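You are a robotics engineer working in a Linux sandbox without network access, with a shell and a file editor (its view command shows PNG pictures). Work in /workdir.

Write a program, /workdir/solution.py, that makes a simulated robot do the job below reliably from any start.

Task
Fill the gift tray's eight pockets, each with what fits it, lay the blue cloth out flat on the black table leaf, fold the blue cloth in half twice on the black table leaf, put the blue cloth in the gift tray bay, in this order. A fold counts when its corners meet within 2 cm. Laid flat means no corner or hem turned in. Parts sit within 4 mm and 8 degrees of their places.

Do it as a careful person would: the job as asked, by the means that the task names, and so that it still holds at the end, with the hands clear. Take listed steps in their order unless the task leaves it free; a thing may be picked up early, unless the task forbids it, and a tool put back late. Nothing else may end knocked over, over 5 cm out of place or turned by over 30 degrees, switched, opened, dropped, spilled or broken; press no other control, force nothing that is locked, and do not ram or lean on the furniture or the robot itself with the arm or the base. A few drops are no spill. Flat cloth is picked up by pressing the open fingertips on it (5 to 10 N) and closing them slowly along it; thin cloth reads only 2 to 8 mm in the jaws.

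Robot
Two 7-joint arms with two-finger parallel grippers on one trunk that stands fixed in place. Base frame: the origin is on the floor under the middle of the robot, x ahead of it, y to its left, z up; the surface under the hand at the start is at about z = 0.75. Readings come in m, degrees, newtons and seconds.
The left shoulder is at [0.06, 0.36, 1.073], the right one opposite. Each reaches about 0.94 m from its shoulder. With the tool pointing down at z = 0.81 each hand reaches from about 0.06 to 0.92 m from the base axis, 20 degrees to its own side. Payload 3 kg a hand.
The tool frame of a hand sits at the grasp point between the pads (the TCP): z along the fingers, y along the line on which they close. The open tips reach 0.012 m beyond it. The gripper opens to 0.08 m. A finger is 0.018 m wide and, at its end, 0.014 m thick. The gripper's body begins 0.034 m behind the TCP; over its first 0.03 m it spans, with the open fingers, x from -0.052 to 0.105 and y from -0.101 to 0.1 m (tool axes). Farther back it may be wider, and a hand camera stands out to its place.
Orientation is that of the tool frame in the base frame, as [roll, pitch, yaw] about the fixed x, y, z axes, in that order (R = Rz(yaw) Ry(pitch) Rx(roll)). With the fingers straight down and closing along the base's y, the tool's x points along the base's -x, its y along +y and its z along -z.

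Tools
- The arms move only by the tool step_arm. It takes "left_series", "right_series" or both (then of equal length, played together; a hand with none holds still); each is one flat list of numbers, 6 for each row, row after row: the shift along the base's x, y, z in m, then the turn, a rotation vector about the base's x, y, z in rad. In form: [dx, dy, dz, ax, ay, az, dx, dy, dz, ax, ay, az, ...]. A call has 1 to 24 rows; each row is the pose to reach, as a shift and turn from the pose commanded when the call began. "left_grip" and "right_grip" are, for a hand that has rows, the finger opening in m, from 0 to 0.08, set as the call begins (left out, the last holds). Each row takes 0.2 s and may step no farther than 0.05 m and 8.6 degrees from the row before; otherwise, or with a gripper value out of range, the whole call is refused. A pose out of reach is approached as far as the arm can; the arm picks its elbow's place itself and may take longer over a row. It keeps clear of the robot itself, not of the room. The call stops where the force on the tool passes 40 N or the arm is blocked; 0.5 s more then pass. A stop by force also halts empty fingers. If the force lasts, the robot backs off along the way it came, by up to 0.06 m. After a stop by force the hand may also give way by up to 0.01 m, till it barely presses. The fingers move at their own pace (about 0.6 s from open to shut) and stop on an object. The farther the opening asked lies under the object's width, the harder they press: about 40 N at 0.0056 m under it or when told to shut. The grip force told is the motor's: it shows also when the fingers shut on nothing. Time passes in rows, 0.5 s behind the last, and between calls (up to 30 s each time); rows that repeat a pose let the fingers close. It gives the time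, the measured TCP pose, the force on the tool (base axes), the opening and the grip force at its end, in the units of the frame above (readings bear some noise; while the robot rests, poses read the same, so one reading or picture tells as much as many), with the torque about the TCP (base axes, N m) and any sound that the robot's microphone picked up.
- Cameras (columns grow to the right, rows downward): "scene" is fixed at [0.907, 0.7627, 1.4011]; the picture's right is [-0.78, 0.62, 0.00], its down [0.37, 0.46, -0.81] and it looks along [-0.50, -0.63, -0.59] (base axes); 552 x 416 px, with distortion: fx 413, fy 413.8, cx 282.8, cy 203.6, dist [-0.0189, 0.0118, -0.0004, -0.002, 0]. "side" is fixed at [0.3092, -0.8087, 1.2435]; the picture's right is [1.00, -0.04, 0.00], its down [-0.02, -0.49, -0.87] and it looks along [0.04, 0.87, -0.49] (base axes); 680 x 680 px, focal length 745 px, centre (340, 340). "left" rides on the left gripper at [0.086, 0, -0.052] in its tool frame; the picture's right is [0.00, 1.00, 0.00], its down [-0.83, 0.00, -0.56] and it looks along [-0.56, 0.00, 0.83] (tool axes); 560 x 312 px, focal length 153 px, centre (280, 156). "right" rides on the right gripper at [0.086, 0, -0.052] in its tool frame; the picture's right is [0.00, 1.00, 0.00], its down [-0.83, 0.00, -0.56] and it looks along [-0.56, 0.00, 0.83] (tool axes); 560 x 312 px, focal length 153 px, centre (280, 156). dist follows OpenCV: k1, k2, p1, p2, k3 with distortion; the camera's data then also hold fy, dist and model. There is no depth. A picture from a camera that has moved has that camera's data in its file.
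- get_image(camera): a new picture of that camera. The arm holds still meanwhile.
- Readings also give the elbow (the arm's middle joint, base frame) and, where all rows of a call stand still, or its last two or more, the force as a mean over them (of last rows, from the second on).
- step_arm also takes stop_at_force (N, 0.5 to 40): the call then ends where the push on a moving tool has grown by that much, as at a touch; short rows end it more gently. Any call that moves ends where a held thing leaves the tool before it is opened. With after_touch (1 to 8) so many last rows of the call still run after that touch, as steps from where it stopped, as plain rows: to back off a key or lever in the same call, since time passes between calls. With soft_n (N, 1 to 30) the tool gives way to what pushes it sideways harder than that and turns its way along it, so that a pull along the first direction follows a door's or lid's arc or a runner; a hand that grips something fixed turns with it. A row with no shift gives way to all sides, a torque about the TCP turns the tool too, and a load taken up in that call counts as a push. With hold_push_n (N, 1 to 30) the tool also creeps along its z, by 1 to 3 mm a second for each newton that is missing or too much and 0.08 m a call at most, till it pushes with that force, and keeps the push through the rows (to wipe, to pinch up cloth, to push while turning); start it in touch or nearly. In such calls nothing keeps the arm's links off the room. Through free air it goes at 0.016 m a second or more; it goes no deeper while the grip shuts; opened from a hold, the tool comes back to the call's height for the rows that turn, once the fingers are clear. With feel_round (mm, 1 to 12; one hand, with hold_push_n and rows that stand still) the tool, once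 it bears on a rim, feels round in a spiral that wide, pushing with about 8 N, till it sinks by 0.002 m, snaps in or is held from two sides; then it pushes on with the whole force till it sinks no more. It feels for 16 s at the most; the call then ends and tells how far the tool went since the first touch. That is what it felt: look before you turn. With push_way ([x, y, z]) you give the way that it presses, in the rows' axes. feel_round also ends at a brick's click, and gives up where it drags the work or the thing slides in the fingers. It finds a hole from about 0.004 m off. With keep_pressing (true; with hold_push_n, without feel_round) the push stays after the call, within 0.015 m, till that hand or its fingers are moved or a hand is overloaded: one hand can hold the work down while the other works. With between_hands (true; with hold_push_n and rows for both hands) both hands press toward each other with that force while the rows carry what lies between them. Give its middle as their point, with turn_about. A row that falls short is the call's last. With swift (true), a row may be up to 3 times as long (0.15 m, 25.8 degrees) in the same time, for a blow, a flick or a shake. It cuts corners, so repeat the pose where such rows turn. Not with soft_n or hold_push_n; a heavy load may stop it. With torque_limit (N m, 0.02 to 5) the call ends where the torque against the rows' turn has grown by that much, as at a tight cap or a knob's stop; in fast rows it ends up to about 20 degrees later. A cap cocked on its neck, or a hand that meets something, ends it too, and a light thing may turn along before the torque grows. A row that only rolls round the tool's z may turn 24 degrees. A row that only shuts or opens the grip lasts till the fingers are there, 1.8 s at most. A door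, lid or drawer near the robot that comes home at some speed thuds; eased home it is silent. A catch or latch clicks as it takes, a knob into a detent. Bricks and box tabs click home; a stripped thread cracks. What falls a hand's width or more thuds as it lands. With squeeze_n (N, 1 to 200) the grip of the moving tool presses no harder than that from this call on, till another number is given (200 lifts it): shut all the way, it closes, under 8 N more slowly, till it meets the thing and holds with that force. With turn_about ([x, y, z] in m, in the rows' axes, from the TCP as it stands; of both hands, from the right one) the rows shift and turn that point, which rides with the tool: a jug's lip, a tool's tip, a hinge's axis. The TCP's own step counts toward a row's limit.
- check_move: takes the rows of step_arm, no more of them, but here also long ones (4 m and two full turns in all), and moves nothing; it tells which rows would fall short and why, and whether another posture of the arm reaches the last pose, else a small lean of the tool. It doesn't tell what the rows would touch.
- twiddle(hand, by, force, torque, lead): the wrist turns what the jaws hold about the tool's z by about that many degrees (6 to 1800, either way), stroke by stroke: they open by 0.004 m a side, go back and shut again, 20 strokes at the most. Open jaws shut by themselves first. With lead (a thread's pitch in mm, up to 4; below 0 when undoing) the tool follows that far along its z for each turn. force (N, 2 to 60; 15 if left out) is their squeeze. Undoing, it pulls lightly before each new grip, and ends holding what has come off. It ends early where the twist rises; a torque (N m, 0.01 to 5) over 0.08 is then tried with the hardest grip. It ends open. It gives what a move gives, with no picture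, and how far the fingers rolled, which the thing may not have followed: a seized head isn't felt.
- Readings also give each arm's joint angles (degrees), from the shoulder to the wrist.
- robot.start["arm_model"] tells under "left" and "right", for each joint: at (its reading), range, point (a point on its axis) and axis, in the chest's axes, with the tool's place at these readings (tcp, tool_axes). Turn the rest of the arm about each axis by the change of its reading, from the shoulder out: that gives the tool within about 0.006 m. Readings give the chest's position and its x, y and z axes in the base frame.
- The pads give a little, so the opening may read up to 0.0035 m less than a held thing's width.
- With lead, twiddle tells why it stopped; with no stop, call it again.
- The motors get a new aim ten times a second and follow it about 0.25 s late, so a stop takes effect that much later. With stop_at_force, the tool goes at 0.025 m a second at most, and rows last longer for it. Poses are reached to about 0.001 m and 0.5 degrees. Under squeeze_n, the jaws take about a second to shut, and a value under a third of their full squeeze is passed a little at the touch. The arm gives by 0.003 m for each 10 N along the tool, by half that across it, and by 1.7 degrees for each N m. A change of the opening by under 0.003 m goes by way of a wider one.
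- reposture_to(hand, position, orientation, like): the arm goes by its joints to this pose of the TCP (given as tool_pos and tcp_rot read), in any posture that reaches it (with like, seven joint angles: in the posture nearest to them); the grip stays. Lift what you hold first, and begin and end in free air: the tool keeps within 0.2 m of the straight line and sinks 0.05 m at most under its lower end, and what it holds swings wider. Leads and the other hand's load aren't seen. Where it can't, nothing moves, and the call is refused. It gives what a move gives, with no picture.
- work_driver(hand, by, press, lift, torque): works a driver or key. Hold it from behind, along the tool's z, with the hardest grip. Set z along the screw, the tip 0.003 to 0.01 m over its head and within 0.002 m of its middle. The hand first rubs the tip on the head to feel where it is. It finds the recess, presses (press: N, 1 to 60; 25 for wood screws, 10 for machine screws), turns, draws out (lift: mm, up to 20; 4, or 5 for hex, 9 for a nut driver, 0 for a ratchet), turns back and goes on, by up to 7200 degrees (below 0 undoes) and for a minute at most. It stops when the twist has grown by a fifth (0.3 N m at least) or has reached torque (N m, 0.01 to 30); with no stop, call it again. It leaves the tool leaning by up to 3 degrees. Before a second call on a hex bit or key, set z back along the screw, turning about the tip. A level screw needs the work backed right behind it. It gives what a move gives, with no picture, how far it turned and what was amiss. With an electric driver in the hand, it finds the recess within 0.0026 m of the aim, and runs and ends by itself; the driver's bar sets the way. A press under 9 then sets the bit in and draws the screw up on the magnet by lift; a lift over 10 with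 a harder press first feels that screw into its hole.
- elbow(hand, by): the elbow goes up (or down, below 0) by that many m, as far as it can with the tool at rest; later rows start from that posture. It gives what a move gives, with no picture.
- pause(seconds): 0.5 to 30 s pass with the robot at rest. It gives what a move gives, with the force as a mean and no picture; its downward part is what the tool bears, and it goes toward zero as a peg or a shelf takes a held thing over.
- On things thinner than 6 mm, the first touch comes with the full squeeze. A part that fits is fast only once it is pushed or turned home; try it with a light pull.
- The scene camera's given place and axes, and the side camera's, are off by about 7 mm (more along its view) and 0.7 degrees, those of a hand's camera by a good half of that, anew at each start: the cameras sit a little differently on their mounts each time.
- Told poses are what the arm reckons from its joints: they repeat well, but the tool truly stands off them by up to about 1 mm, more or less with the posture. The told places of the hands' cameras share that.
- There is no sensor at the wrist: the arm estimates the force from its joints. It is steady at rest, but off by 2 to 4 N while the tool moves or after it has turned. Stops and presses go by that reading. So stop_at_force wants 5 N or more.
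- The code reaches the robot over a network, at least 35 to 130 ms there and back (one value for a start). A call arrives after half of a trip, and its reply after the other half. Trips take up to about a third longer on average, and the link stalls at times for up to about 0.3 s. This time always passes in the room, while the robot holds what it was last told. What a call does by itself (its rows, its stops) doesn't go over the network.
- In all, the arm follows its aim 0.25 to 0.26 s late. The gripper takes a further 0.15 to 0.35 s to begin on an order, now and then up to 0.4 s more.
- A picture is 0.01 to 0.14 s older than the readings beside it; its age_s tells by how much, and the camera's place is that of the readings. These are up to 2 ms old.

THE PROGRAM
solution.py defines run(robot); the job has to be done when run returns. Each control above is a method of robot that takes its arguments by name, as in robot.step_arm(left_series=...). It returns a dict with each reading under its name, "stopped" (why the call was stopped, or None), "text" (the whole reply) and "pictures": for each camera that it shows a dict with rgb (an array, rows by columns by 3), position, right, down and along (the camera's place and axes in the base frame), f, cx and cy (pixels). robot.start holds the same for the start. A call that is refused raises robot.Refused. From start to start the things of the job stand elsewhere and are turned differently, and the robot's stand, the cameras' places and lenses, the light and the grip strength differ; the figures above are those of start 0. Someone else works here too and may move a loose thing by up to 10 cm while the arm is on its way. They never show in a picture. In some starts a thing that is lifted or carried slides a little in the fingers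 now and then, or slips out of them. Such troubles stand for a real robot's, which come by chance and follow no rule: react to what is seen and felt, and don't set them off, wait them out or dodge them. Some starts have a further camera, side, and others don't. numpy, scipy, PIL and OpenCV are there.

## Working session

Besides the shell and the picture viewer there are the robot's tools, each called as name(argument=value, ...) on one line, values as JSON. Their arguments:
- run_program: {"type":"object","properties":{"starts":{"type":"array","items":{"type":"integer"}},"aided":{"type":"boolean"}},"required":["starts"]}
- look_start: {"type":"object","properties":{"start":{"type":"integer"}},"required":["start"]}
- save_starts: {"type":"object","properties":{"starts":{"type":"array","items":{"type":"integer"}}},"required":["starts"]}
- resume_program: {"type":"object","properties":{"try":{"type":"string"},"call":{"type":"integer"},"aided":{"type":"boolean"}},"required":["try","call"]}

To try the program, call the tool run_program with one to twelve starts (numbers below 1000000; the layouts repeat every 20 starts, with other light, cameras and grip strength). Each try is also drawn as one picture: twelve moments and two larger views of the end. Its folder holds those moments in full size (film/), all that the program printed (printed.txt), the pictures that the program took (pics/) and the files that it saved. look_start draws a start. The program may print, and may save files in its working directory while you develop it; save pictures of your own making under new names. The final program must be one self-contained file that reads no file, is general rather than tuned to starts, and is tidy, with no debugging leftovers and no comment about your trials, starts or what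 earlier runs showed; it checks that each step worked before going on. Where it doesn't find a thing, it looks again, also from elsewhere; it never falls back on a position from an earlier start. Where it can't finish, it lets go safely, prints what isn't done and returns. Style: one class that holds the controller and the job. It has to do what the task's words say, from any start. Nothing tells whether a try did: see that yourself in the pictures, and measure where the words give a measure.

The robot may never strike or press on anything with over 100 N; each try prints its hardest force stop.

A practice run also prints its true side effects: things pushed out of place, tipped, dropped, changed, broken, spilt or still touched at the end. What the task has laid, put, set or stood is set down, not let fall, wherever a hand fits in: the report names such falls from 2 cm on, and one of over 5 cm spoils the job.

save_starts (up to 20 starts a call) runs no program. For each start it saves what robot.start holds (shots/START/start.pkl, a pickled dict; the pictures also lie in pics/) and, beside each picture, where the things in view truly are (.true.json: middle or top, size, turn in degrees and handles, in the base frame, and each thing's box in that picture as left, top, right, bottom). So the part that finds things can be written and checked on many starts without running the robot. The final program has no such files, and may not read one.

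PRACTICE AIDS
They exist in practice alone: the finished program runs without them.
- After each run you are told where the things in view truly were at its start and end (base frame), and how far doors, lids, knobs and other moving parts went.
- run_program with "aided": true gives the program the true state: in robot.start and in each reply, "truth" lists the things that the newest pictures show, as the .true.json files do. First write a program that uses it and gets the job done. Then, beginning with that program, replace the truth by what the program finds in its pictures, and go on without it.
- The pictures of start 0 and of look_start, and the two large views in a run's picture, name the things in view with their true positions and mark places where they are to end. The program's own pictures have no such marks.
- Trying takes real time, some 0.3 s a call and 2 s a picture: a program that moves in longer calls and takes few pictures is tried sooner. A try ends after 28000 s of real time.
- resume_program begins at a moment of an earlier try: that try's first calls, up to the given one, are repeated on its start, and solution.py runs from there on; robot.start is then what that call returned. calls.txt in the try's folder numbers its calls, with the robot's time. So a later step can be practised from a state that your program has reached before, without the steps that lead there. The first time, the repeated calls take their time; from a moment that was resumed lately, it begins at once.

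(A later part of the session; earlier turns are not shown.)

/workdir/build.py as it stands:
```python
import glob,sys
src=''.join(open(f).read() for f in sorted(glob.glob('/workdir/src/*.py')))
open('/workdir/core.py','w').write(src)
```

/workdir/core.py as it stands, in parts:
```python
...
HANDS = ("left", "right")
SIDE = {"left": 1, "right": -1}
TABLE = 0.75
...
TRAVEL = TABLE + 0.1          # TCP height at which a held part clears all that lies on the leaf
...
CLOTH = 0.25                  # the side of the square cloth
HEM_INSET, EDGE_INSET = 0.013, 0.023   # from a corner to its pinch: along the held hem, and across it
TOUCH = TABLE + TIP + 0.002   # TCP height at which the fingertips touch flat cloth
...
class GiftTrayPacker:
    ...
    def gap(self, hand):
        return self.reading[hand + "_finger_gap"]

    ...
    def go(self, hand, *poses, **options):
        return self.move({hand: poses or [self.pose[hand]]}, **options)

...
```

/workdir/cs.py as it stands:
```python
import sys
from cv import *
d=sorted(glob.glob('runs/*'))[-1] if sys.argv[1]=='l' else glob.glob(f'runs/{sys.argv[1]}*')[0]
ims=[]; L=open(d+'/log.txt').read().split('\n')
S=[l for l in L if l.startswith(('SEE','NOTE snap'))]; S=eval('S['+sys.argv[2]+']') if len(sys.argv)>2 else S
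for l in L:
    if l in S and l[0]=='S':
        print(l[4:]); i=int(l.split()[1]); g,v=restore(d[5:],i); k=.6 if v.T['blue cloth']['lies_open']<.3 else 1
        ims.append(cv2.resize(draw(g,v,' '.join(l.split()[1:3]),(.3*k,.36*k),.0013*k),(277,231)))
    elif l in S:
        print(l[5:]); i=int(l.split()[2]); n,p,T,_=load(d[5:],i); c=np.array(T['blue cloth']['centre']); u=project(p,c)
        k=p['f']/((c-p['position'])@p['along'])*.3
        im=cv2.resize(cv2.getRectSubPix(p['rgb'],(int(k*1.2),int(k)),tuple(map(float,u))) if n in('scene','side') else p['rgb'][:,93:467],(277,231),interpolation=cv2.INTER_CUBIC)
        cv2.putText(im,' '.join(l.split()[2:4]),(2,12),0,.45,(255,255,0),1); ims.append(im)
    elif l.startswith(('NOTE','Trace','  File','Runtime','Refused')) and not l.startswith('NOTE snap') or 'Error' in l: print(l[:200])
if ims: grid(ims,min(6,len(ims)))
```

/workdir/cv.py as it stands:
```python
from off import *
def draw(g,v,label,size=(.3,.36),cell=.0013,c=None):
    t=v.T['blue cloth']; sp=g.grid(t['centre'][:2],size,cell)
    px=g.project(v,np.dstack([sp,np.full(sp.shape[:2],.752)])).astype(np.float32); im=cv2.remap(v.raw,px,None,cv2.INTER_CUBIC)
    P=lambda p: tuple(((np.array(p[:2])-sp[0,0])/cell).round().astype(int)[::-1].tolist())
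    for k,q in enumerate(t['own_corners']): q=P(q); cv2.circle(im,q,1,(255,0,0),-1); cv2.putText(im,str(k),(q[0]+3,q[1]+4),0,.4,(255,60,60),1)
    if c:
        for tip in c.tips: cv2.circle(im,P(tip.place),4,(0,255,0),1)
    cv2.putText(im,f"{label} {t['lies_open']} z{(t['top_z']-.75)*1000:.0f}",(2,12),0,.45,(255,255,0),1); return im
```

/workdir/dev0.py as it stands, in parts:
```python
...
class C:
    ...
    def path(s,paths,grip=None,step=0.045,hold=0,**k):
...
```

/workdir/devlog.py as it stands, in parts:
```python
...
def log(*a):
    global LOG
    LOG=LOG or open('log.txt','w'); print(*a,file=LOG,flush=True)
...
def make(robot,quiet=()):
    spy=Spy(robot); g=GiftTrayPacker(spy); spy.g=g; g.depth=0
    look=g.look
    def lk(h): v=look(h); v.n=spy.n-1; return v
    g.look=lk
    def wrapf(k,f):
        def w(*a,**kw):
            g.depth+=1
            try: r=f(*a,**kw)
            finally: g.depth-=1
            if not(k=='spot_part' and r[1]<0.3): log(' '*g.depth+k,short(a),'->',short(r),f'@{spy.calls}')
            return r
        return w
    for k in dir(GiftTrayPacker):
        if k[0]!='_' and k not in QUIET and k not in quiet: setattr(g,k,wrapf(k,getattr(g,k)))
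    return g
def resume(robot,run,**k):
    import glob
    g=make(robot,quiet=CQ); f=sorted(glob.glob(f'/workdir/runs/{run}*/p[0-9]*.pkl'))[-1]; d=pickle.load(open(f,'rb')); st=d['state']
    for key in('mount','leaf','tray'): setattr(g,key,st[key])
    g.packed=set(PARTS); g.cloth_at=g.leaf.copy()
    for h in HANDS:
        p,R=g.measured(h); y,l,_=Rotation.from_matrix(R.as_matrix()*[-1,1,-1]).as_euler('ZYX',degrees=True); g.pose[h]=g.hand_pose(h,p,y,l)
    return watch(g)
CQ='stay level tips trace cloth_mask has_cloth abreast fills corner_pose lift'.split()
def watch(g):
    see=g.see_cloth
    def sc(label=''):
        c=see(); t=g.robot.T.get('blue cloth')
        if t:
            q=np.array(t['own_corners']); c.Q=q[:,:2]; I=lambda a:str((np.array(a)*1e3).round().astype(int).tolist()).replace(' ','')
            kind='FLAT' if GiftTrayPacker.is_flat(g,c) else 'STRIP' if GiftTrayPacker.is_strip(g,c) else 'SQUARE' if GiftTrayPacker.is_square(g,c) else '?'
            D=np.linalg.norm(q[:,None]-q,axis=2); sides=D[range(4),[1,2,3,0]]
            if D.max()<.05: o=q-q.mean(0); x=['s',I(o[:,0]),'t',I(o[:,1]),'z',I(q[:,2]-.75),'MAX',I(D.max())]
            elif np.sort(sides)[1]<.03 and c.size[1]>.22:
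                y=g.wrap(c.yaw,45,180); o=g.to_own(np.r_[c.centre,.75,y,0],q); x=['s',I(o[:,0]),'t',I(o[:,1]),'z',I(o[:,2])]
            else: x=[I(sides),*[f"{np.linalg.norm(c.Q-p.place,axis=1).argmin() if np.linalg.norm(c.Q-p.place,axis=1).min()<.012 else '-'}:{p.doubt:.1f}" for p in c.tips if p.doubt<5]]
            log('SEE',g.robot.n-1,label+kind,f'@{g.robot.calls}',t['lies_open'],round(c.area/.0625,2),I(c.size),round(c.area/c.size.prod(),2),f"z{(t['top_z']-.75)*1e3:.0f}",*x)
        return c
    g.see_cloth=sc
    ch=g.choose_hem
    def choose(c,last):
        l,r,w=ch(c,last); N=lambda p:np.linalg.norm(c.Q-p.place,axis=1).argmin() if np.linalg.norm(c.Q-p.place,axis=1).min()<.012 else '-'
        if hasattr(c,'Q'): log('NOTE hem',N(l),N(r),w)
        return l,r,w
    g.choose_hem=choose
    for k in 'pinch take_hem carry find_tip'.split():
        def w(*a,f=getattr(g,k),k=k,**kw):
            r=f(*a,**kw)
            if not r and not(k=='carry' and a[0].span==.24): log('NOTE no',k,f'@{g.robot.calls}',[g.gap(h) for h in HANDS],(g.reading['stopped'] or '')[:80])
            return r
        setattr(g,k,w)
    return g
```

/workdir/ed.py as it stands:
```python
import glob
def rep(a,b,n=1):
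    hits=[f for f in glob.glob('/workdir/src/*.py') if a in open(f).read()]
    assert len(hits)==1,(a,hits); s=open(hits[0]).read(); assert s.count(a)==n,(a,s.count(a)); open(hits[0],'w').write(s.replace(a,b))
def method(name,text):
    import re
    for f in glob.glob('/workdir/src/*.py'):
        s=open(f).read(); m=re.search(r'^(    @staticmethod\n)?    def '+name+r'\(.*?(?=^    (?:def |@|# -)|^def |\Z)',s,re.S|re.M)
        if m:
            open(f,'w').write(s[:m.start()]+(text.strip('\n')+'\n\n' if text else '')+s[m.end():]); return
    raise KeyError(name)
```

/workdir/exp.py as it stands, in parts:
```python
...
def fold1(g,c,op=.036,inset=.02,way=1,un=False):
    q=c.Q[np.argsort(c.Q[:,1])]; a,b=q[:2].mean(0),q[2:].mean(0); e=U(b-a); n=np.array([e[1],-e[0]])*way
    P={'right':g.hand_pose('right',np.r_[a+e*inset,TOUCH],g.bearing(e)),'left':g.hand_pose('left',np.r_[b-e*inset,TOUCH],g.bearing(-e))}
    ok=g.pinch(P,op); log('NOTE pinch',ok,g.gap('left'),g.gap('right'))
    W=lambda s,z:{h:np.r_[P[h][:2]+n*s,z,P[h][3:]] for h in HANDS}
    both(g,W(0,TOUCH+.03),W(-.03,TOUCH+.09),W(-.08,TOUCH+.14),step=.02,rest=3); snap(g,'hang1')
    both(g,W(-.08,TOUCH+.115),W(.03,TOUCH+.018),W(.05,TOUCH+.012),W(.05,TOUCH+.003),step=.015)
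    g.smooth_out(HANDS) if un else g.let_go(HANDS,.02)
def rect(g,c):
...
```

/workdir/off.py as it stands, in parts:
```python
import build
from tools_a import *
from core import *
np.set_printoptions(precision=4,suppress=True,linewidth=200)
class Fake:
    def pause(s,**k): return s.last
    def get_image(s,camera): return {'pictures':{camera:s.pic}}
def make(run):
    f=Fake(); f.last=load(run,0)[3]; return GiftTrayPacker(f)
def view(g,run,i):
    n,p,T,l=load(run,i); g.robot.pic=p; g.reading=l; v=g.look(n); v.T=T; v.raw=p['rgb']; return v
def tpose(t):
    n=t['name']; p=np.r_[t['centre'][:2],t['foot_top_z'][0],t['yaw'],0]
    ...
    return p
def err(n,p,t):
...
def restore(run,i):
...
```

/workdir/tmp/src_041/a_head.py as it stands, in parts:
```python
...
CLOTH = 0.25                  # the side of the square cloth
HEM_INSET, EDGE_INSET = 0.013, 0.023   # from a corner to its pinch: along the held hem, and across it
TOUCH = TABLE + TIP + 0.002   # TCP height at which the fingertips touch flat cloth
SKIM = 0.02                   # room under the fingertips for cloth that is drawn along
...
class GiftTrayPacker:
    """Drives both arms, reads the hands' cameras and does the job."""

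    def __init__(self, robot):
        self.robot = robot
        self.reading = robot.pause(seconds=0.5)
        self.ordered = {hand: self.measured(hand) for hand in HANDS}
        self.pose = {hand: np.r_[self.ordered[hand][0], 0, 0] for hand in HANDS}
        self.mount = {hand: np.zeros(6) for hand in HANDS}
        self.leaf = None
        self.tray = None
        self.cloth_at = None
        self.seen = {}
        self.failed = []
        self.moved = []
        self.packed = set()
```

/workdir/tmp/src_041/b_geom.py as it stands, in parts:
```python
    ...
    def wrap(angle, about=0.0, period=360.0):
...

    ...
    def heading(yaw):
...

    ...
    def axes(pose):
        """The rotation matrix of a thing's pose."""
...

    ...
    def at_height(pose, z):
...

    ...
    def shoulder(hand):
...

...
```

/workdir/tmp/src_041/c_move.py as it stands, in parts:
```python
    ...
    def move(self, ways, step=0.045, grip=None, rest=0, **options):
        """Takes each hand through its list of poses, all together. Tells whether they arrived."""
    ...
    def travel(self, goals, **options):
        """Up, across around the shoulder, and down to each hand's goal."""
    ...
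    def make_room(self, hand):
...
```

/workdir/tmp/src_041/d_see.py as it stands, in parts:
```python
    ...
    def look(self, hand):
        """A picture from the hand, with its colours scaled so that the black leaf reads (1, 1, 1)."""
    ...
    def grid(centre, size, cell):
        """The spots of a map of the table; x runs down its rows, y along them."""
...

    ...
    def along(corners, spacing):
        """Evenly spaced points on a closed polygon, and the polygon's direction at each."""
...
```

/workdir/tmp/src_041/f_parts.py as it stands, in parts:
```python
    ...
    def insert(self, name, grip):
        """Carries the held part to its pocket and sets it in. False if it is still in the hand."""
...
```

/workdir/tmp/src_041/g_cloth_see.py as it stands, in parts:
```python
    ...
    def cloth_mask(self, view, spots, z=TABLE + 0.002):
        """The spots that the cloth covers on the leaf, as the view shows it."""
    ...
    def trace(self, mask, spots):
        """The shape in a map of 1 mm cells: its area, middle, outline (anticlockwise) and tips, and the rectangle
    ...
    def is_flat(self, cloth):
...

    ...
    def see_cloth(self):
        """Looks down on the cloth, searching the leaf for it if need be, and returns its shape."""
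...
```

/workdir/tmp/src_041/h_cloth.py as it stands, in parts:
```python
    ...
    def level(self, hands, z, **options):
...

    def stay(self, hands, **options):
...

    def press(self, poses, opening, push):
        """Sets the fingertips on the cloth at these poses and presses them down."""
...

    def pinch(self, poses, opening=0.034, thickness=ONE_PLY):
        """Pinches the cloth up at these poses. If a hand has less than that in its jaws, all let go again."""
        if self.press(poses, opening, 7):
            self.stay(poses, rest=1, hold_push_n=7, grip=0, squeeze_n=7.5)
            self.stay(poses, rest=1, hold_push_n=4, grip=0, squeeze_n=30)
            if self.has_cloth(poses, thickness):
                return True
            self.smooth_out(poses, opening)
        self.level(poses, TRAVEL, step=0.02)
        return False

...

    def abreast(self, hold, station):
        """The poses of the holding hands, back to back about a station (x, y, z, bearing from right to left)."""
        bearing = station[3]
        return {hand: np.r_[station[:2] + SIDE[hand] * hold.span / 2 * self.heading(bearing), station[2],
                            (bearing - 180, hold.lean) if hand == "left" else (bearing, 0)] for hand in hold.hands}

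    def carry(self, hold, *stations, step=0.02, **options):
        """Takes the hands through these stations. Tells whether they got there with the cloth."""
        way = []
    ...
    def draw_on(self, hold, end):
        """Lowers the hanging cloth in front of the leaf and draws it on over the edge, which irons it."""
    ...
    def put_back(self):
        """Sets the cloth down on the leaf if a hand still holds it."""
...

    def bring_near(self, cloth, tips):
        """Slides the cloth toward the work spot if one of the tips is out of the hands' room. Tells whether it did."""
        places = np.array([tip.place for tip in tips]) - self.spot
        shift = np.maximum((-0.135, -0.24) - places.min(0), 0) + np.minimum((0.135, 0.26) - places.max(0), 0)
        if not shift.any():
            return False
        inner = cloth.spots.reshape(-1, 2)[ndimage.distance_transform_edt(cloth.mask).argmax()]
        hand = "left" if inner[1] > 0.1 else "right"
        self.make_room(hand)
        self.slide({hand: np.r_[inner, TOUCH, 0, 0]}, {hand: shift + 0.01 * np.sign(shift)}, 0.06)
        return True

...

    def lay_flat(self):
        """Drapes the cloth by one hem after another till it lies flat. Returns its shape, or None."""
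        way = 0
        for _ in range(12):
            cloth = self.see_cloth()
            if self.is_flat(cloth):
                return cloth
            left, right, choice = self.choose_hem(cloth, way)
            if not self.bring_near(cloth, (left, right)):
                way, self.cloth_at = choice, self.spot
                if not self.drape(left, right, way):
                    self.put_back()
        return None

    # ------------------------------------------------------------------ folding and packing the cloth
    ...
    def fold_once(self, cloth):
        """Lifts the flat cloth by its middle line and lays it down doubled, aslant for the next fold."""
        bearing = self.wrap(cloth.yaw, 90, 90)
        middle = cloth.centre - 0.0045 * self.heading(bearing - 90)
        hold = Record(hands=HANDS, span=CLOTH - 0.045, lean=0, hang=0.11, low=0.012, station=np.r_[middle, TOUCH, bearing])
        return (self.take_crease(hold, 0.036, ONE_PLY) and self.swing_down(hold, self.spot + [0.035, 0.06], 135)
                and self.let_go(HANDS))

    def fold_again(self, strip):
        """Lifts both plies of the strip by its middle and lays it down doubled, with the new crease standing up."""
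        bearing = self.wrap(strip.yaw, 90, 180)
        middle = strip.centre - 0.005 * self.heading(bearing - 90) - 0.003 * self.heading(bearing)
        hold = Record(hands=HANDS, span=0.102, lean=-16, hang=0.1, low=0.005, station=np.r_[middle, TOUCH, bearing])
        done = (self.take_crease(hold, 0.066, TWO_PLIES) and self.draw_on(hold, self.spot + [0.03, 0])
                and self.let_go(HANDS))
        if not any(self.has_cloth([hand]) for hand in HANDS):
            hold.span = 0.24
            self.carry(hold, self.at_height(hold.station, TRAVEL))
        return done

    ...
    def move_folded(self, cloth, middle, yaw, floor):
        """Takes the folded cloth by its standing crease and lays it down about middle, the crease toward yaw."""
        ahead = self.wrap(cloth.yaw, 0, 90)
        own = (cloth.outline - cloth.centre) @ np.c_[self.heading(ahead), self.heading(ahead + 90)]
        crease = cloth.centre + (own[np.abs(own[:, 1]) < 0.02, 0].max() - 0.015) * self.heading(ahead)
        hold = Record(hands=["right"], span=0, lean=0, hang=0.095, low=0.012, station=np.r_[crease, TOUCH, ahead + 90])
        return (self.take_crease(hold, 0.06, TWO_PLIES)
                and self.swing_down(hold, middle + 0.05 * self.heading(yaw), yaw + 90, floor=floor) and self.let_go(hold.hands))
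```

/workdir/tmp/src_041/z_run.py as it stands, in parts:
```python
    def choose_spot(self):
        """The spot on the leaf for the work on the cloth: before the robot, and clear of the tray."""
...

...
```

```bash
cd /workdir && cat > tmp/e1.py <<'EOF'
import sys; sys.path.insert(0,'/workdir')
from ed import *
rep("HEM_INSET, EDGE_INSET = 0.013, 0.023   # from a corner to its pinch: along the held hem, and across it\n","CORNER_INSET = 0.033          # from a corner of the cloth to its pinch\n")
method('slide','')
method('abreast','''
    def abreast(self, hold, station):
        """The poses of the holding hands, back to back about a station (x, y, z, bearing from right to left)."""
        bearing = station[3]
        turns = {"left": (bearing - 180 - hold.twist, hold.lean), "right": (bearing + hold.twist, 0)}
        return {hand: np.r_[station[:2] + SIDE[hand] * hold.span / 2 * self.heading(bearing), station[2], turns[hand]]
                for hand in hold.hands}
''')
rep("span=CLOTH - 0.045, lean=0,","span=CLOTH - 0.045, twist=0, lean=0,")
rep("span=0.102, lean=-16,","span=0.102, twist=0, lean=-16,")
rep("span=0, lean=0,","span=0, twist=0, lean=0,")
method('choose_hem','''
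    def choose_hem(self, cloth, draped):
        """The two tips that most likely end one hem, for the left and the right hand. What trailed in a drape lies best."""
        choices = []
        for right, left in permutations(cloth.tips, 2):
            length = (left.index - right.index) % len(cloth.outline) * 0.001
            chord = np.linalg.norm(left.place - right.place)
            cost = min(right.doubt, 4) + min(left.doubt, 4) + self.chance.uniform(0, 0.8)
            cost += np.interp(length, (0.08, 0.14, 0.22, 0.26, 0.3, 0.5), (9, 1.5, 0, 0, 2.5, 6))
            cost += np.interp(chord, (0.27, 0.31), (0, 6))
            if draped:
                cost += np.interp(chord, (0.12, 0.21), (4, 0)) + 8 * ((left.place + right.place) / 2 - cloth.middle)[0]
            choices.append((cost, left, right))
        return min(choices, key=lambda choice: choice[0])[1:]
''')
method('corner_pose','''
    def corner_pose(self, hand, tip, depth=CORNER_INSET):
        """The pinch that raises a pleat along the middle of a corner."""
        yaw = np.clip(self.wrap(tip.inward + 135 * SIDE[hand]), -55, 55) - 135 * SIDE[hand]
        return np.r_[tip.place + depth * self.heading(tip.inward), TOUCH, yaw, 0]
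''')
method('bring_near','''
    def arrange(self, cloth, left, right):
        """Turns and slides the cloth till the two tips lie abreast on the far side of the work spot, and moves the tips along."""
        turn = self.wrap(90 - self.bearing(left.place - right.place))
        middle = (left.place + right.place) / 2
        goal = self.spot + [CLOTH / 2 - 0.01, 0]
        if abs(turn) < 20 and np.linalg.norm(middle - goal) < 0.05 and max(left.place[0], right.place[0]) < goal[0] + 0.02:
            return
        pivot = cloth.spots.reshape(-1, 2)[(ndimage.distance_transform_edt(cloth.mask)
                                            - 500 * np.linalg.norm(cloth.spots - cloth.middle, axis=2)).argmax()]
        turned = self.axes(np.r_[0, 0, 0, turn, 0])[:2, :2]
        end = goal - turned @ (middle - pivot)
        clear = np.array([self.leaf[0], self.spot[1] + 0.04]) if abs(turn) > 20 else end
        hand = min(HANDS, key=lambda hand: abs(np.linalg.norm(pivot - self.shoulder(hand)[:2]) - 0.5))
        yaw = self.bearing(clear - self.shoulder(hand)[:2]) - 45 * SIDE[hand] - turn / 2
        self.make_room(hand)
        if self.press({hand: np.r_[pivot, TOUCH, yaw, 0]}, np.clip(cloth.size[0] - 0.09, 0.03, 0.08), 5):
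            way = (clear, yaw), (clear, yaw + turn), (end, yaw + turn)
            self.go(hand, *(np.r_[spot, self.pose[hand][2], to, 0] for spot, to in way), step=0.012, hold_push_n=6)
        self.level([hand], TRAVEL, step=0.02)
        for tip in (left, right):
            tip.place, tip.inward = end + turned @ (tip.place - pivot), tip.inward + turn

    def take_corner(self, hand, tip):
        """Finds the tip again from close by and pinches it, deeper each time that the jaws stay empty."""
        for depth in CORNER_INSET + np.array([0, 0.006, 0.014]):
            self.travel({hand: self.at_height(self.corner_pose(hand, tip), TRAVEL + 0.02)}, grip=0.08, rest=1)
            tip = self.find_tip(tip, self.look(hand), self.pose["left" if hand == "right" else "right"][:2])
            if tip is None:
                return False
            if self.pinch({hand: self.corner_pose(hand, tip, depth)}):
                return True
        return False
''')
method('take_hem','''
    def take_hem(self, left, right):
        """Takes a corner in each hand, lifts the cloth and draws it taut; the left one goes aside first to make room."""
        station = np.r_[self.spot, TABLE + CLOTH + 0.05, 90]
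        hold = Record(hands=HANDS, span=0.165, twist=self.TW, lean=0, hang=CLOTH, low=0.003, station=station)
        self.make_room("left")
        if not self.take_corner("left", left):
            return None
        pose, other = self.pose["left"], self.corner_pose("right", right)
        aside = np.r_[pose[0], max(pose[1], other[1] + 0.2), TOUCH + 0.02, -90 - hold.twist, 0]
        self.go("left", self.at_height(pose, aside[2]), aside, step=0.02)
        if not (self.take_corner("right", right) and self.level(HANDS, TRAVEL, step=0.03) and self.carry(hold, station, step=0.03)):
            return None
        hold.span = CLOTH + 0.02
        self.carry(hold, station, step=0.003, stop_at_force=6)
        hold.span = self.pose["left"][1] - self.pose["right"][1] - self.SL
        return hold
''')
method('drape','''
    def drape(self, left, right):
        """Lifts the cloth by the hem between the two tips and lays it out on the work spot."""
        hold = self.take_hem(left, right)
        return hold and self.draw_on(hold, self.spot + [CLOTH / 2 - 0.035, 0]) and self.smooth_out(HANDS, spread=self.SP)
''')
method('smooth_out','''
    def smooth_out(self, hands, opening=0.036, spread=0.0):
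        """Lets go by opening the fingers while they press, which undoes the pleat of the pinch; spread draws the hem straight."""
        self.stay(hands, rest=2, hold_push_n=5)
        self.stay(hands, rest=1, hold_push_n=5, grip=opening)
        if spread:
            self.move({hand: [self.pose[hand] + [spread, spread * SIDE[hand], 0, 0, 0]] for hand in hands}, step=0.004, hold_push_n=5)
        self.level(hands, TRAVEL, step=0.02)
        return True
''')
method('lay_flat','''
    def lay_flat(self):
        """Drapes the cloth by one hem after another till it lies flat. Returns its shape, or None."""
        for count in range(12):
            cloth = self.see_cloth()
            if self.is_flat(cloth):
                return cloth
            left, right = self.choose_hem(cloth, count > 0)
            self.arrange(cloth, left, right)
            self.cloth_at = self.spot
            if not self.drape(left, right):
                self.put_back()
        return None
''')
method('find_tip','''
    def find_tip(self, tip, view, other_hand):
        """The tip in a close view that is most like this one and clear of the other hand, or None."""
        spots = self.grid(tip.place, (0.3, 0.3), 0.001)
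        mask = self.cloth_mask(view, spots)
        tips = [found for found in (self.trace(mask, spots).tips if mask.sum() > 500 else [])
                if np.linalg.norm(found.place - tip.place) < 0.1 and found.place[0] < self.leaf[0] + 0.14
                and np.linalg.norm(found.place + CORNER_INSET * self.heading(found.inward) - other_hand) > 0.18]
        return min(tips, default=None, key=lambda found: (np.linalg.norm(found.place - tip.place) / 0.015 + min(found.doubt, 4) / 2
                                                          + abs(self.wrap(found.inward - tip.inward)) / 30))
''')
rep("        self.cloth_at = None\n","        self.spot = None\n        self.cloth_at = None\n        self.chance = np.random.default_rng(0)\n")
rep('''does the job."""
''','''does the job."""
    TW, SL, SP = 35, 0.006, 0.014
''')
s=open('devlog.py').read()
a=s.index("    ch=g.choose_hem"); b=s.index("    for k in 'pinch take_hem")
s=s[:a]+'''    ch=g.choose_hem
    def choose(c,last):
        l,r=ch(c,last); N=lambda p:np.linalg.norm(c.Q-p.place,axis=1).argmin() if np.linalg.norm(c.Q-p.place,axis=1).min()<.012 else '-'
        if hasattr(c,'Q'): log('NOTE hem',N(l),N(r))
        return l,r
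    g.choose_hem=choose
    th=g.take_hem
    def take(*a):
        h=th(*a)
        if h: log('NOTE held',round(h.span,3),[g.gap(x) for x in HANDS],f'@{g.robot.calls}')
        return h
    g.take_hem=take
'''+s[b:]
s=s.replace("not(k=='carry' and a[0].span==.24)","not(k=='carry' and (a[0].span==.24 or 'stop_at_force' in kw))")
open('devlog.py','w').write(s)
EOF
python3 tmp/e1.py && python3 build.py && cat > solution.py <<'EOF'
import sys; sys.path.insert(0,'/workdir')
from exp import *
def run(robot):
    g=resume(robot,'022'); g.choose_spot()
    try:
        for i in range(4):
            c=g.see_cloth(); l,r=g.choose_hem(c,True); g.arrange(c,l,r); g.cloth_at=g.spot
            if i<2: g.see_cloth('turned')
            if not g.drape(l,r): g.put_back()
        g.see_cloth()
    except Exception: log(traceback.format_exc()); print('EXC')
EOF
```

```text
(no output)
```

resume_program(try="028_start32", call=336, aided=true)

```text
start 32: the program ran to its end; ended at 646 s after 34 calls; force stops 0; side effects: kit cloth is still touched; picture: runs/042_start32/film.png
truly, at the start (base frame, m): gift tray middle [0.501, -0.36, 0.758], turned 4.0 degrees; cleaner bottle middle [0.574, 0.398, 0.763], turned -68.0 degrees; mini driver middle [0.422, 0.249, 0.758], turned 171.0 degrees; lens brush middle [0.559, 0.121, 0.759], turned 51.0 degrees; gel pot middle [0.525, 0.209, 0.761], turned -134.0 degrees; pad pot middle [0.589, 0.215, 0.76], turned 103.0 degrees; screw vial middle [0.674, 0.18, 0.763], turned -15.0 degrees; hook box middle [0.663, 0.254, 0.759], turned 111.0 degrees; wax cube middle [0.402, 0.418, 0.761], turned 31.0 degrees; blue cloth middle [0.502, -0.055, 0.764], its own corners [[0.474, 0.041, 0.751], [0.483, -0.073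, 0.752], [0.484, -0.156, 0.751], [0.592, 0.008, 0.751]], 34% lying open; black table leaf top [0.518, 0.0, 0.75], turned -90.0 degrees; gift tray bay top [0.497, -0.301, 0.753], turned 4.0 degrees; box near end wall middle [0.746, 0.166, 0.806], turned to 3.0 degrees (shut 0.0, open 90.0); box near end wall middle [0.745, 0.164, 0.803], turned to 0.0 degrees (shut 0.0, open 90.0); corner tab middle [0.741, 0.119, 0.807], turned to 5.0 degrees (shut 0.0, open 90.0); corner tab middle [0.754, 0.212, 0.805], turned to 0.0 degrees (shut 0.0, open 90.0)
truly, at the end (base frame, m): gift tray middle [0.501, -0.365, 0.758], turned 2.0 degrees; cleaner bottle middle [0.467, -0.442, 0.767], turned 2.0 degrees; mini driver middle [0.429, -0.404, 0.766], turned -179.0 degrees; lens brush middle [0.553, -0.4, 0.763], turned 2.0 degrees; gel pot middle [0.566, -0.443, 0.765], turned -57.0 degrees; pad pot middle [0.528, -0.48, 0.764], turned 91.0 degrees; screw vial middle [0.572, -0.484, 0.767], turned -27.0 degrees; hook box middle [0.442, -0.483, 0.763], turned 2.0 degrees; wax cube middle [0.487, -0.482, 0.765], turned 2.0 degrees; blue cloth middle [0.513, 0.023, 0.752], its own corners [[0.635, -0.098, 0.751], [0.631, 0.134, 0.758], [0.404, 0.151, 0.752], [0.389, -0.096, 0.751]], 93% lying open; black table leaf top [0.518, 0.0, 0.75], turned -90.0 degrees; gift tray bay top [0.499, -0.306, 0.753], turned 2.0 degrees; corner tab middle [0.741, 0.116, 0.804], turned to 0.0 degrees (shut 0.0, open 90.0); corner tab middle [0.741, 0.119, 0.807], turned to 5.0 degrees (shut 0.0, open 90.0); box near end wall middle [0.745, 0.164, 0.803], turned to 0.0 degrees (shut 0.0, open 90.0); box near end wall middle [0.746, 0.166, 0.806], turned to 3.0 degrees (shut 0.0, open 90.0)
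truly, parts that move: box near end wall turns from 0 (shut) to 90 (open) degrees: 3 at the start, 3 to 3 on the way, 3 at the end; box near end wall turns from 0 (shut) to 90 (open) degrees: 0 at the start, 0 to 0 on the way, 0 at the end; corner tab turns from 0 (shut) to 90 (open) degrees: 5 at the start, 0 to 5 on the way, 5 at the end; corner tab turns from 0 (shut) to 90 (open) degrees: 0 at the start, 0 to 0 on the way, 0 at the end; box near end wall turns from 0 (shut) to 90 (open) degrees: 3 at the start, 3 to 3 on the way, 3 at the end; left temple arm turns from 85 (shut) to 0 (open) degrees: -0 at the start, -0 to -0 on the way, -0 at the end
EXC
```

```bash
cd /workdir; python3 cs.py l
```

```text
0 FLAT @4 0.97 0.98 [247,253] 0.98 z8 [244,236,245,243] 1:0.0 2:0.9 3:0.5 0:0.0
NOTE hem 1 0
1 turnedFLAT @15 0.98 0.97 [247,255] 0.97 z7 [242,233,246,243] 3:1.2 0:0.0 1:0.0 2:1.8
NOTE no pinch @27 [0.034, 0.0794] 
Traceback (most recent call last):
  File "solution.py", line 9, in run
  File "/workdir/devlog.py", line 40, in w
  File "/workdir/core.py", line 1125, in drape
  File "/workdir/devlog.py", line 86, in w
  File "/workdir/devlog.py", line 80, in take
  File "/workdir/devlog.py", line 40, in w
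  File "/workdir/core.py", line 1114, in take_hem
TypeError: unsupported operand type(s) for -: 'int' and 'function'
```

View /workdir/tmp/a.png

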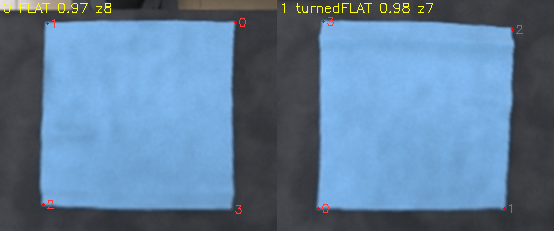

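```bash
cd /workdir && sed -i "s/if k\[0\]!='_' and k not in QUIET/if k[0]!='_' and k.islower() and k not in QUIET/" devlog.py; sed -n '/turnedFLAT/,$p' runs/042*/log.txt | cut -c1-190 | head -32; cat sh.py; python3 sh.py 042:2,3
```

```text
SEE 1 turnedFLAT @15 0.98 0.97 [247,255] 0.97 z7 [242,233,246,243] 3:1.2 0:0.0 1:0.0 2:1.8
      . 16 608.6 r [0.3794, -0.5797, 1.0299] F[-0.9, 1.6, 0.2] g0.0794   
      . 17 613.8 l [0.5882, 0.0996, 0.8699] F[-2.1, 0.7, 0.0] g0.08 {'left_grip': 0.08}  
   find_tip ({index=69, place=[0.611, 0.1235], angle=89.59, inward=224.6, doubt=0}, v2, [0.38, -0.58]) -> {index=321, place=[0.6249, 0.1322], angle=91.3, inward=-135.5, doubt=0} @18
      . 19 618.9 l [0.6018, 0.1083, 0.8138] F[-1.0, 0.8, -1.0] g0.0354 {'left_grip': 0.034}  
      . 20 621.2 l [0.6024, 0.1082, 0.7705] F[-0.3, -1.4, 0.7] g0.0338 {'stop_at_force': 10}  
      . 21 622.6 l [0.6022, 0.1081, 0.7637] F[-0.9, -0.1, 3.6] g0.0338 {'hold_push_n': 7}  
    press ({left:[0.6014, 0.109, 0.764, -135.527, 0.0]}, 0.034, 7) -> True @21
      . 22 625.8 l [0.6023, 0.1077, 0.7637] F[-0.1, 0.4, 7.7] g0.0 {'hold_push_n': 7, 'squeeze_n': 7.5, 'left_grip': 0.0}  
      . 23 626.8 l [0.6019, 0.1081, 0.7638] F[1.8, -1.2, 2.8] g0.0 {'hold_push_n': 4, 'squeeze_n': 30, 'left_grip': 0.0}  
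      . 24 628.0 l [0.602, 0.1079, 0.7637] F[0.6, -0.3, 5.2] g0.0 {'hold_push_n': 5}  
      . 25 629.4 l [0.6019, 0.108, 0.7637] F[-0.2, 0.2, 5.1] g0.0338 {'hold_push_n': 5, 'left_grip': 0.034}  
      . 26 631.0 l [0.6015, 0.1085, 0.8481] F[-0.1, -0.6, -1.0] g0.034   
    smooth_out ({left:[0.6014, 0.109, 0.764, -135.527, 0.0]}, 0.034) -> True @26
      . 27 631.7 l [0.6016, 0.1083, 0.8479] F[-0.3, -0.1, -1.0] g0.034   
   pinch ({left:[0.6014, 0.109, 0.764, -135.527, 0.0]}) -> False @27
NOTE no pinch @27 [0.034, 0.0794] 
      . 28 634.1 l [0.6015, 0.1097, 0.8681] F[-1.0, -0.3, 0.4] g0.0797 {'left_grip': 0.08}  
   find_tip ({index=321, place=[0.6249, 0.1322], angle=91.3, inward=-135.5, doubt=0}, v3, [0.38, -0.58]) -> {index=307, place=[0.6299, 0.1363], angle=88.99, inward=-134.5, doubt=0} @29
      . 30 637.2 l [0.6022, 0.1082, 0.8118] F[-1.4, -1.6, 1.7] g0.0337 {'left_grip': 0.034}  
      . 31 639.6 l [0.6025, 0.1086, 0.7682] F[0.5, -0.6, -0.1] g0.0337 {'stop_at_force': 10}  
      . 32 641.0 l [0.6027, 0.109, 0.7638] F[-1.0, 1.0, 4.2] g0.0337 {'hold_push_n': 7}  
    press ({left:[0.6026, 0.1085, 0.764, -134.4939, 0.0]}, 0.034, 7) -> True @32
      . 33 644.0 l [0.6035, 0.1083, 0.7636] F[0.5, 0.1, 5.8] g0.0016 {'hold_push_n': 7, 'squeeze_n': 7.5, 'left_grip': 0.0}  
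      . 34 645.5 l [0.6033, 0.1085, 0.7636] F[2.2, -0.9, 2.4] g0.0014 {'hold_push_n': 4, 'squeeze_n': 30, 'left_grip': 0.0}  
   pinch ({left:[0.6026, 0.1085, 0.764, -134.4939, 0.0]}) -> True @34
  take_corner (left, {index=69, place=[0.611, 0.1235], angle=89.59, inward=224.6, doubt=0}) -> True @34
Traceback (most recent call last):
  File "solution.py", line 9, in run
    if not g.drape(l,r): g.put_back()
           ~~~~~~~^^^^^
  File "/workdir/devlog.py", line 40, in w
import sys
from off import *
ims=[]
for a in sys.argv[1:]:
    run,ids=a.split(':')
    for i in eval(f'np.r_[{ids.replace("-",":")}]'):
        g,v=restore(run,i); im=v.raw.copy(); cv2.putText(im,f'{run}:{i}',(3,305),0,0.5,(255,255,0),1); ims.append(im)
grid(ims,min(3,len(ims)))
```

View /workdir/tmp/a.png

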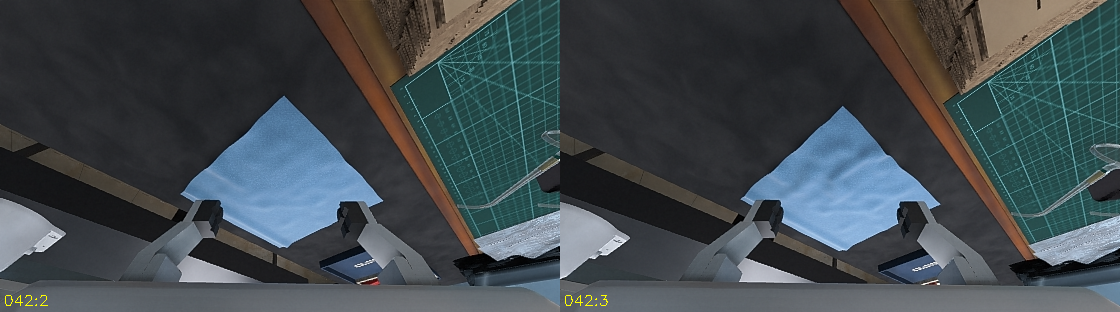

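```bash
cd /workdir && python3 - <<'EOF'
from ed import *
rep("CORNER_INSET = 0.033 ","CORNER_INSET = 0.039 ")
rep("def pinch(self, poses, opening=0.034,","def pinch(self, poses, opening=0.04,")
rep("def smooth_out(self, hands, opening=0.036,","def smooth_out(self, hands, opening=0.042,")
rep("span=0.165, twist=self.TW","span=0.16, twist=self.TW")
rep("TW, SL, SP = 35,","TW, SL, SP = 30,")
EOF
python3 build.py
```

```text
(no output)
```

resume_program(try="028_start32", call=336, aided=true)

```text
start 32: the program ran to its end; ended at 936 s after 143 calls; force stops 0; side effects: none; picture: runs/043_start32/film.png
truly, at the start (base frame, m): gift tray middle [0.501, -0.36, 0.758], turned 4.0 degrees; cleaner bottle middle [0.574, 0.398, 0.763], turned -68.0 degrees; mini driver middle [0.422, 0.249, 0.758], turned 171.0 degrees; lens brush middle [0.559, 0.121, 0.759], turned 51.0 degrees; gel pot middle [0.525, 0.209, 0.761], turned -134.0 degrees; pad pot middle [0.589, 0.215, 0.76], turned 103.0 degrees; screw vial middle [0.674, 0.18, 0.763], turned -15.0 degrees; hook box middle [0.663, 0.254, 0.759], turned 111.0 degrees; wax cube middle [0.402, 0.418, 0.761], turned 31.0 degrees; blue cloth middle [0.502, -0.055, 0.764], its own corners [[0.474, 0.041, 0.751], [0.483, -0.073, 0.752], [0.484, -0.156, 0.751], [0.592, 0.008, 0.751]], 34% lying open; black table leaf top [0.518, 0.0, 0.75], turned -90.0 degrees; gift tray bay top [0.497, -0.301, 0.753], turned 4.0 degrees; box near end wall middle [0.746, 0.166, 0.806], turned to 3.0 degrees (shut 0.0, open 90.0); box near end wall middle [0.745, 0.164, 0.803], turned to 0.0 degrees (shut 0.0, open 90.0); corner tab middle [0.741, 0.119, 0.807], turned to 5.0 degrees (shut 0.0, open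 90.0); corner tab middle [0.754, 0.212, 0.805], turned to 0.0 degrees (shut 0.0, open 90.0)
truly, at the end (base frame, m): gift tray middle [0.501, -0.365, 0.758], turned 2.0 degrees; cleaner bottle middle [0.467, -0.442, 0.767], turned 2.0 degrees; mini driver middle [0.429, -0.404, 0.766], turned -179.0 degrees; lens brush middle [0.553, -0.4, 0.763], turned 2.0 degrees; gel pot middle [0.566, -0.443, 0.765], turned -57.0 degrees; pad pot middle [0.528, -0.48, 0.764], turned 91.0 degrees; screw vial middle [0.572, -0.484, 0.767], turned -27.0 degrees; hook box middle [0.442, -0.483, 0.763], turned 2.0 degrees; wax cube middle [0.487, -0.482, 0.765], turned 2.0 degrees; blue cloth middle [0.503, 0.134, 0.762], its own corners [[0.446, 0.131, 0.751], [0.459, 0.264, 0.751], [0.508, 0.153, 0.751], [0.568, -0.005, 0.755]], 37% lying open; black table leaf top [0.518, 0.0, 0.75], turned -90.0 degrees; gift tray bay top [0.499, -0.306, 0.753], turned 2.0 degrees; corner tab middle [0.741, 0.119, 0.807], turned to 5.0 degrees (shut 0.0, open 90.0); corner tab middle [0.741, 0.116, 0.804], turned to 0.0 degrees (shut 0.0, open 90.0); box near end wall middle [0.746, 0.166, 0.806], turned to 3.0 degrees (shut 0.0, open 90.0); box near end wall middle [0.745, 0.164, 0.803], turned to 0.0 degrees (shut 0.0, open 90.0)
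truly, parts that move: box near end wall turns from 0 (shut) to 90 (open) degrees: 3 at the start, 3 to 3 on the way, 3 at the end; box near end wall turns from 0 (shut) to 90 (open) degrees: 0 at the start, 0 to 0 on the way, 0 at the end; corner tab turns from 0 (shut) to 90 (open) degrees: 5 at the start, 0 to 5 on the way, 5 at the end; corner tab turns from 0 (shut) to 90 (open) degrees: 0 at the start, 0 to 0 on the way, 0 at the end; box near end wall turns from 0 (shut) to 90 (open) degrees: 3 at the start, 0 to 3 on the way, 3 at the end; left temple arm turns from 85 (shut) to 0 (open) degrees: -0 at the start, -0 to -0 on the way, -0 at the end; corner tab turns from 0 (shut) to 90 (open) degrees: 0 at the start, 0 to 0 on the way, 0 at the end; lid ear turns from 0 (shut) to 90 (open) degrees: 0 at the start, 0 to 90 on the way, 0 at the end
```

```bash
cd /workdir; python3 cs.py l
```

```text
0 FLAT @4 0.97 0.98 [247,253] 0.98 z8 [244,236,245,243] 1:0.0 2:0.9 3:0.7 0:0.0
NOTE hem 1 0
1 turnedFLAT @15 0.97 0.98 [248,253] 0.97 z7 [243,233,244,243] 3:0.7 0:0.0 1:0.0 2:1.5
NOTE no find_tip @26 [0.0017, 0.0794] 
NOTE no take_hem @26 [0.0017, 0.0794] 
5 ? @41 0.5 0.51 [214,218] 0.68 z33 [198,200,91,107] 3:0.4 1:2.3 -:1.5
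NOTE hem - 1
6 turned? @52 0.51 0.52 [212,225] 0.68 z29 [178,211,87,128] 1:2.1 -:2.6 3:0.5
NOTE no find_tip @65 [0.0028, 0.0794] 
NOTE no take_hem @65 [0.0028, 0.0794] 
10 ? @80 0.28 0.28 [100,240] 0.73 z52 [63,101,75,105] -:4.3 0:3.1 -:0.6 -:2.5
NOTE hem - -
NOTE no find_tip @96 [0.0025, 0.0796] 
NOTE no take_hem @96 [0.0025, 0.0796] 
14 ? @111 0.3 0.3 [130,211] 0.68 z41 [106,151,61,116] 1:1.0 0:0.0 -:3.0 -:3.1
NOTE hem 1 -
NOTE no find_tip @128 [0.002, 0.0797] 
NOTE no take_hem @128 [0.002, 0.0797] 
18 ? @143 0.37 0.37 [129,296] 0.61 z44 [134,121,169,183] -:0.2 3:0.0 -:3.3 1:3.9
```

View /workdir/tmp/a.png

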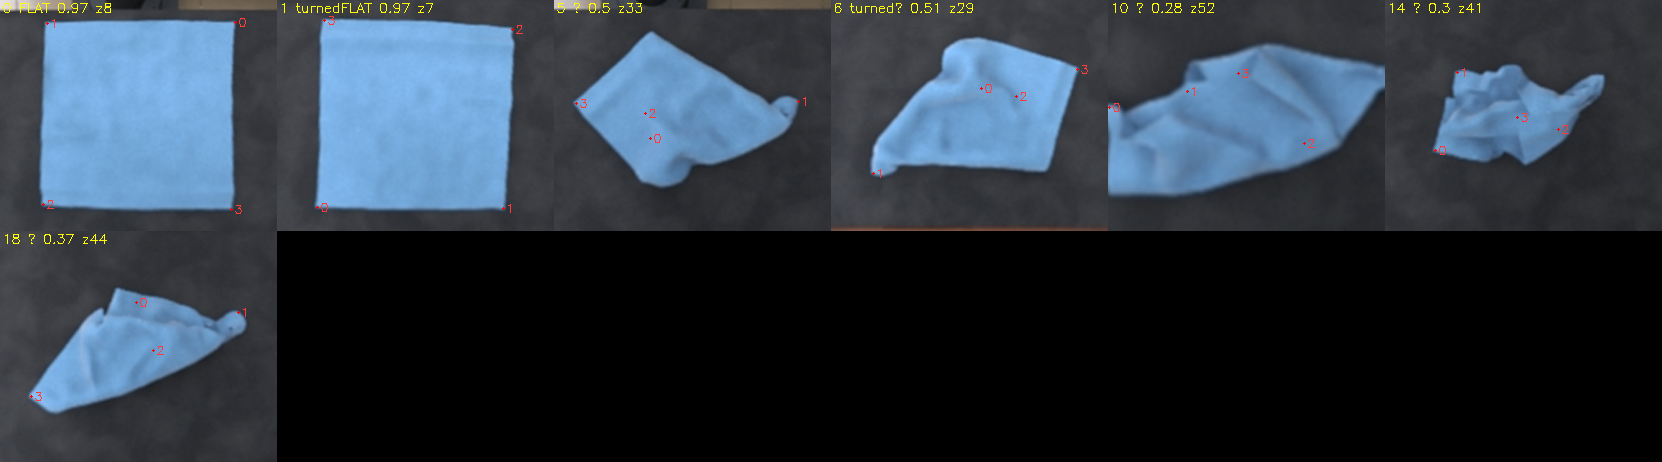

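```bash
cd /workdir && ls runs/039_start32/film runs/039_start32/pics | head -40; python3 - <<'EOF'
import cv2,numpy as np,glob
a=cv2.imread('start0/pics/000_side.png'); b=cv2.imread('start0/pics/000_scene.png')
fs=sorted(glob.glob('runs/039_start32/film/*'))
ims=[cv2.imread(f) for f in fs[2:4]]
print([i.shape for i in ims])
H=520
cv2.imwrite('tmp/a.png',np.hstack([cv2.resize(i,(int(i.shape[1]*H/i.shape[0]),H)) for i in [a]+ims[:1]]))
EOF
```

```text
runs/039_start32/film:
00_612s.png
01_617s.png
02_637s.png
03_637s.png
04_644s.png
05_649s.png
06_668s.png
07_680s.png
08_687s.png
09_687s.png
10_688s.png
11_692s.png

runs/039_start32/pics:
405_right.json
405_right.png
409_right.json
409_right.png
410_scene.json
410_scene.png
418_scene.json
418_scene.png
421_scene.json
421_scene.png
423_scene.json
423_scene.png
430_right.json
430_right.png
431_scene.json
431_scene.png
434_right.json
434_right.png
438_scene.json
438_scene.png
441_scene.json
441_scene.png
444_scene.json
444_scene.png
448_right.json
[(400, 640, 3), (400, 640, 3)]
```

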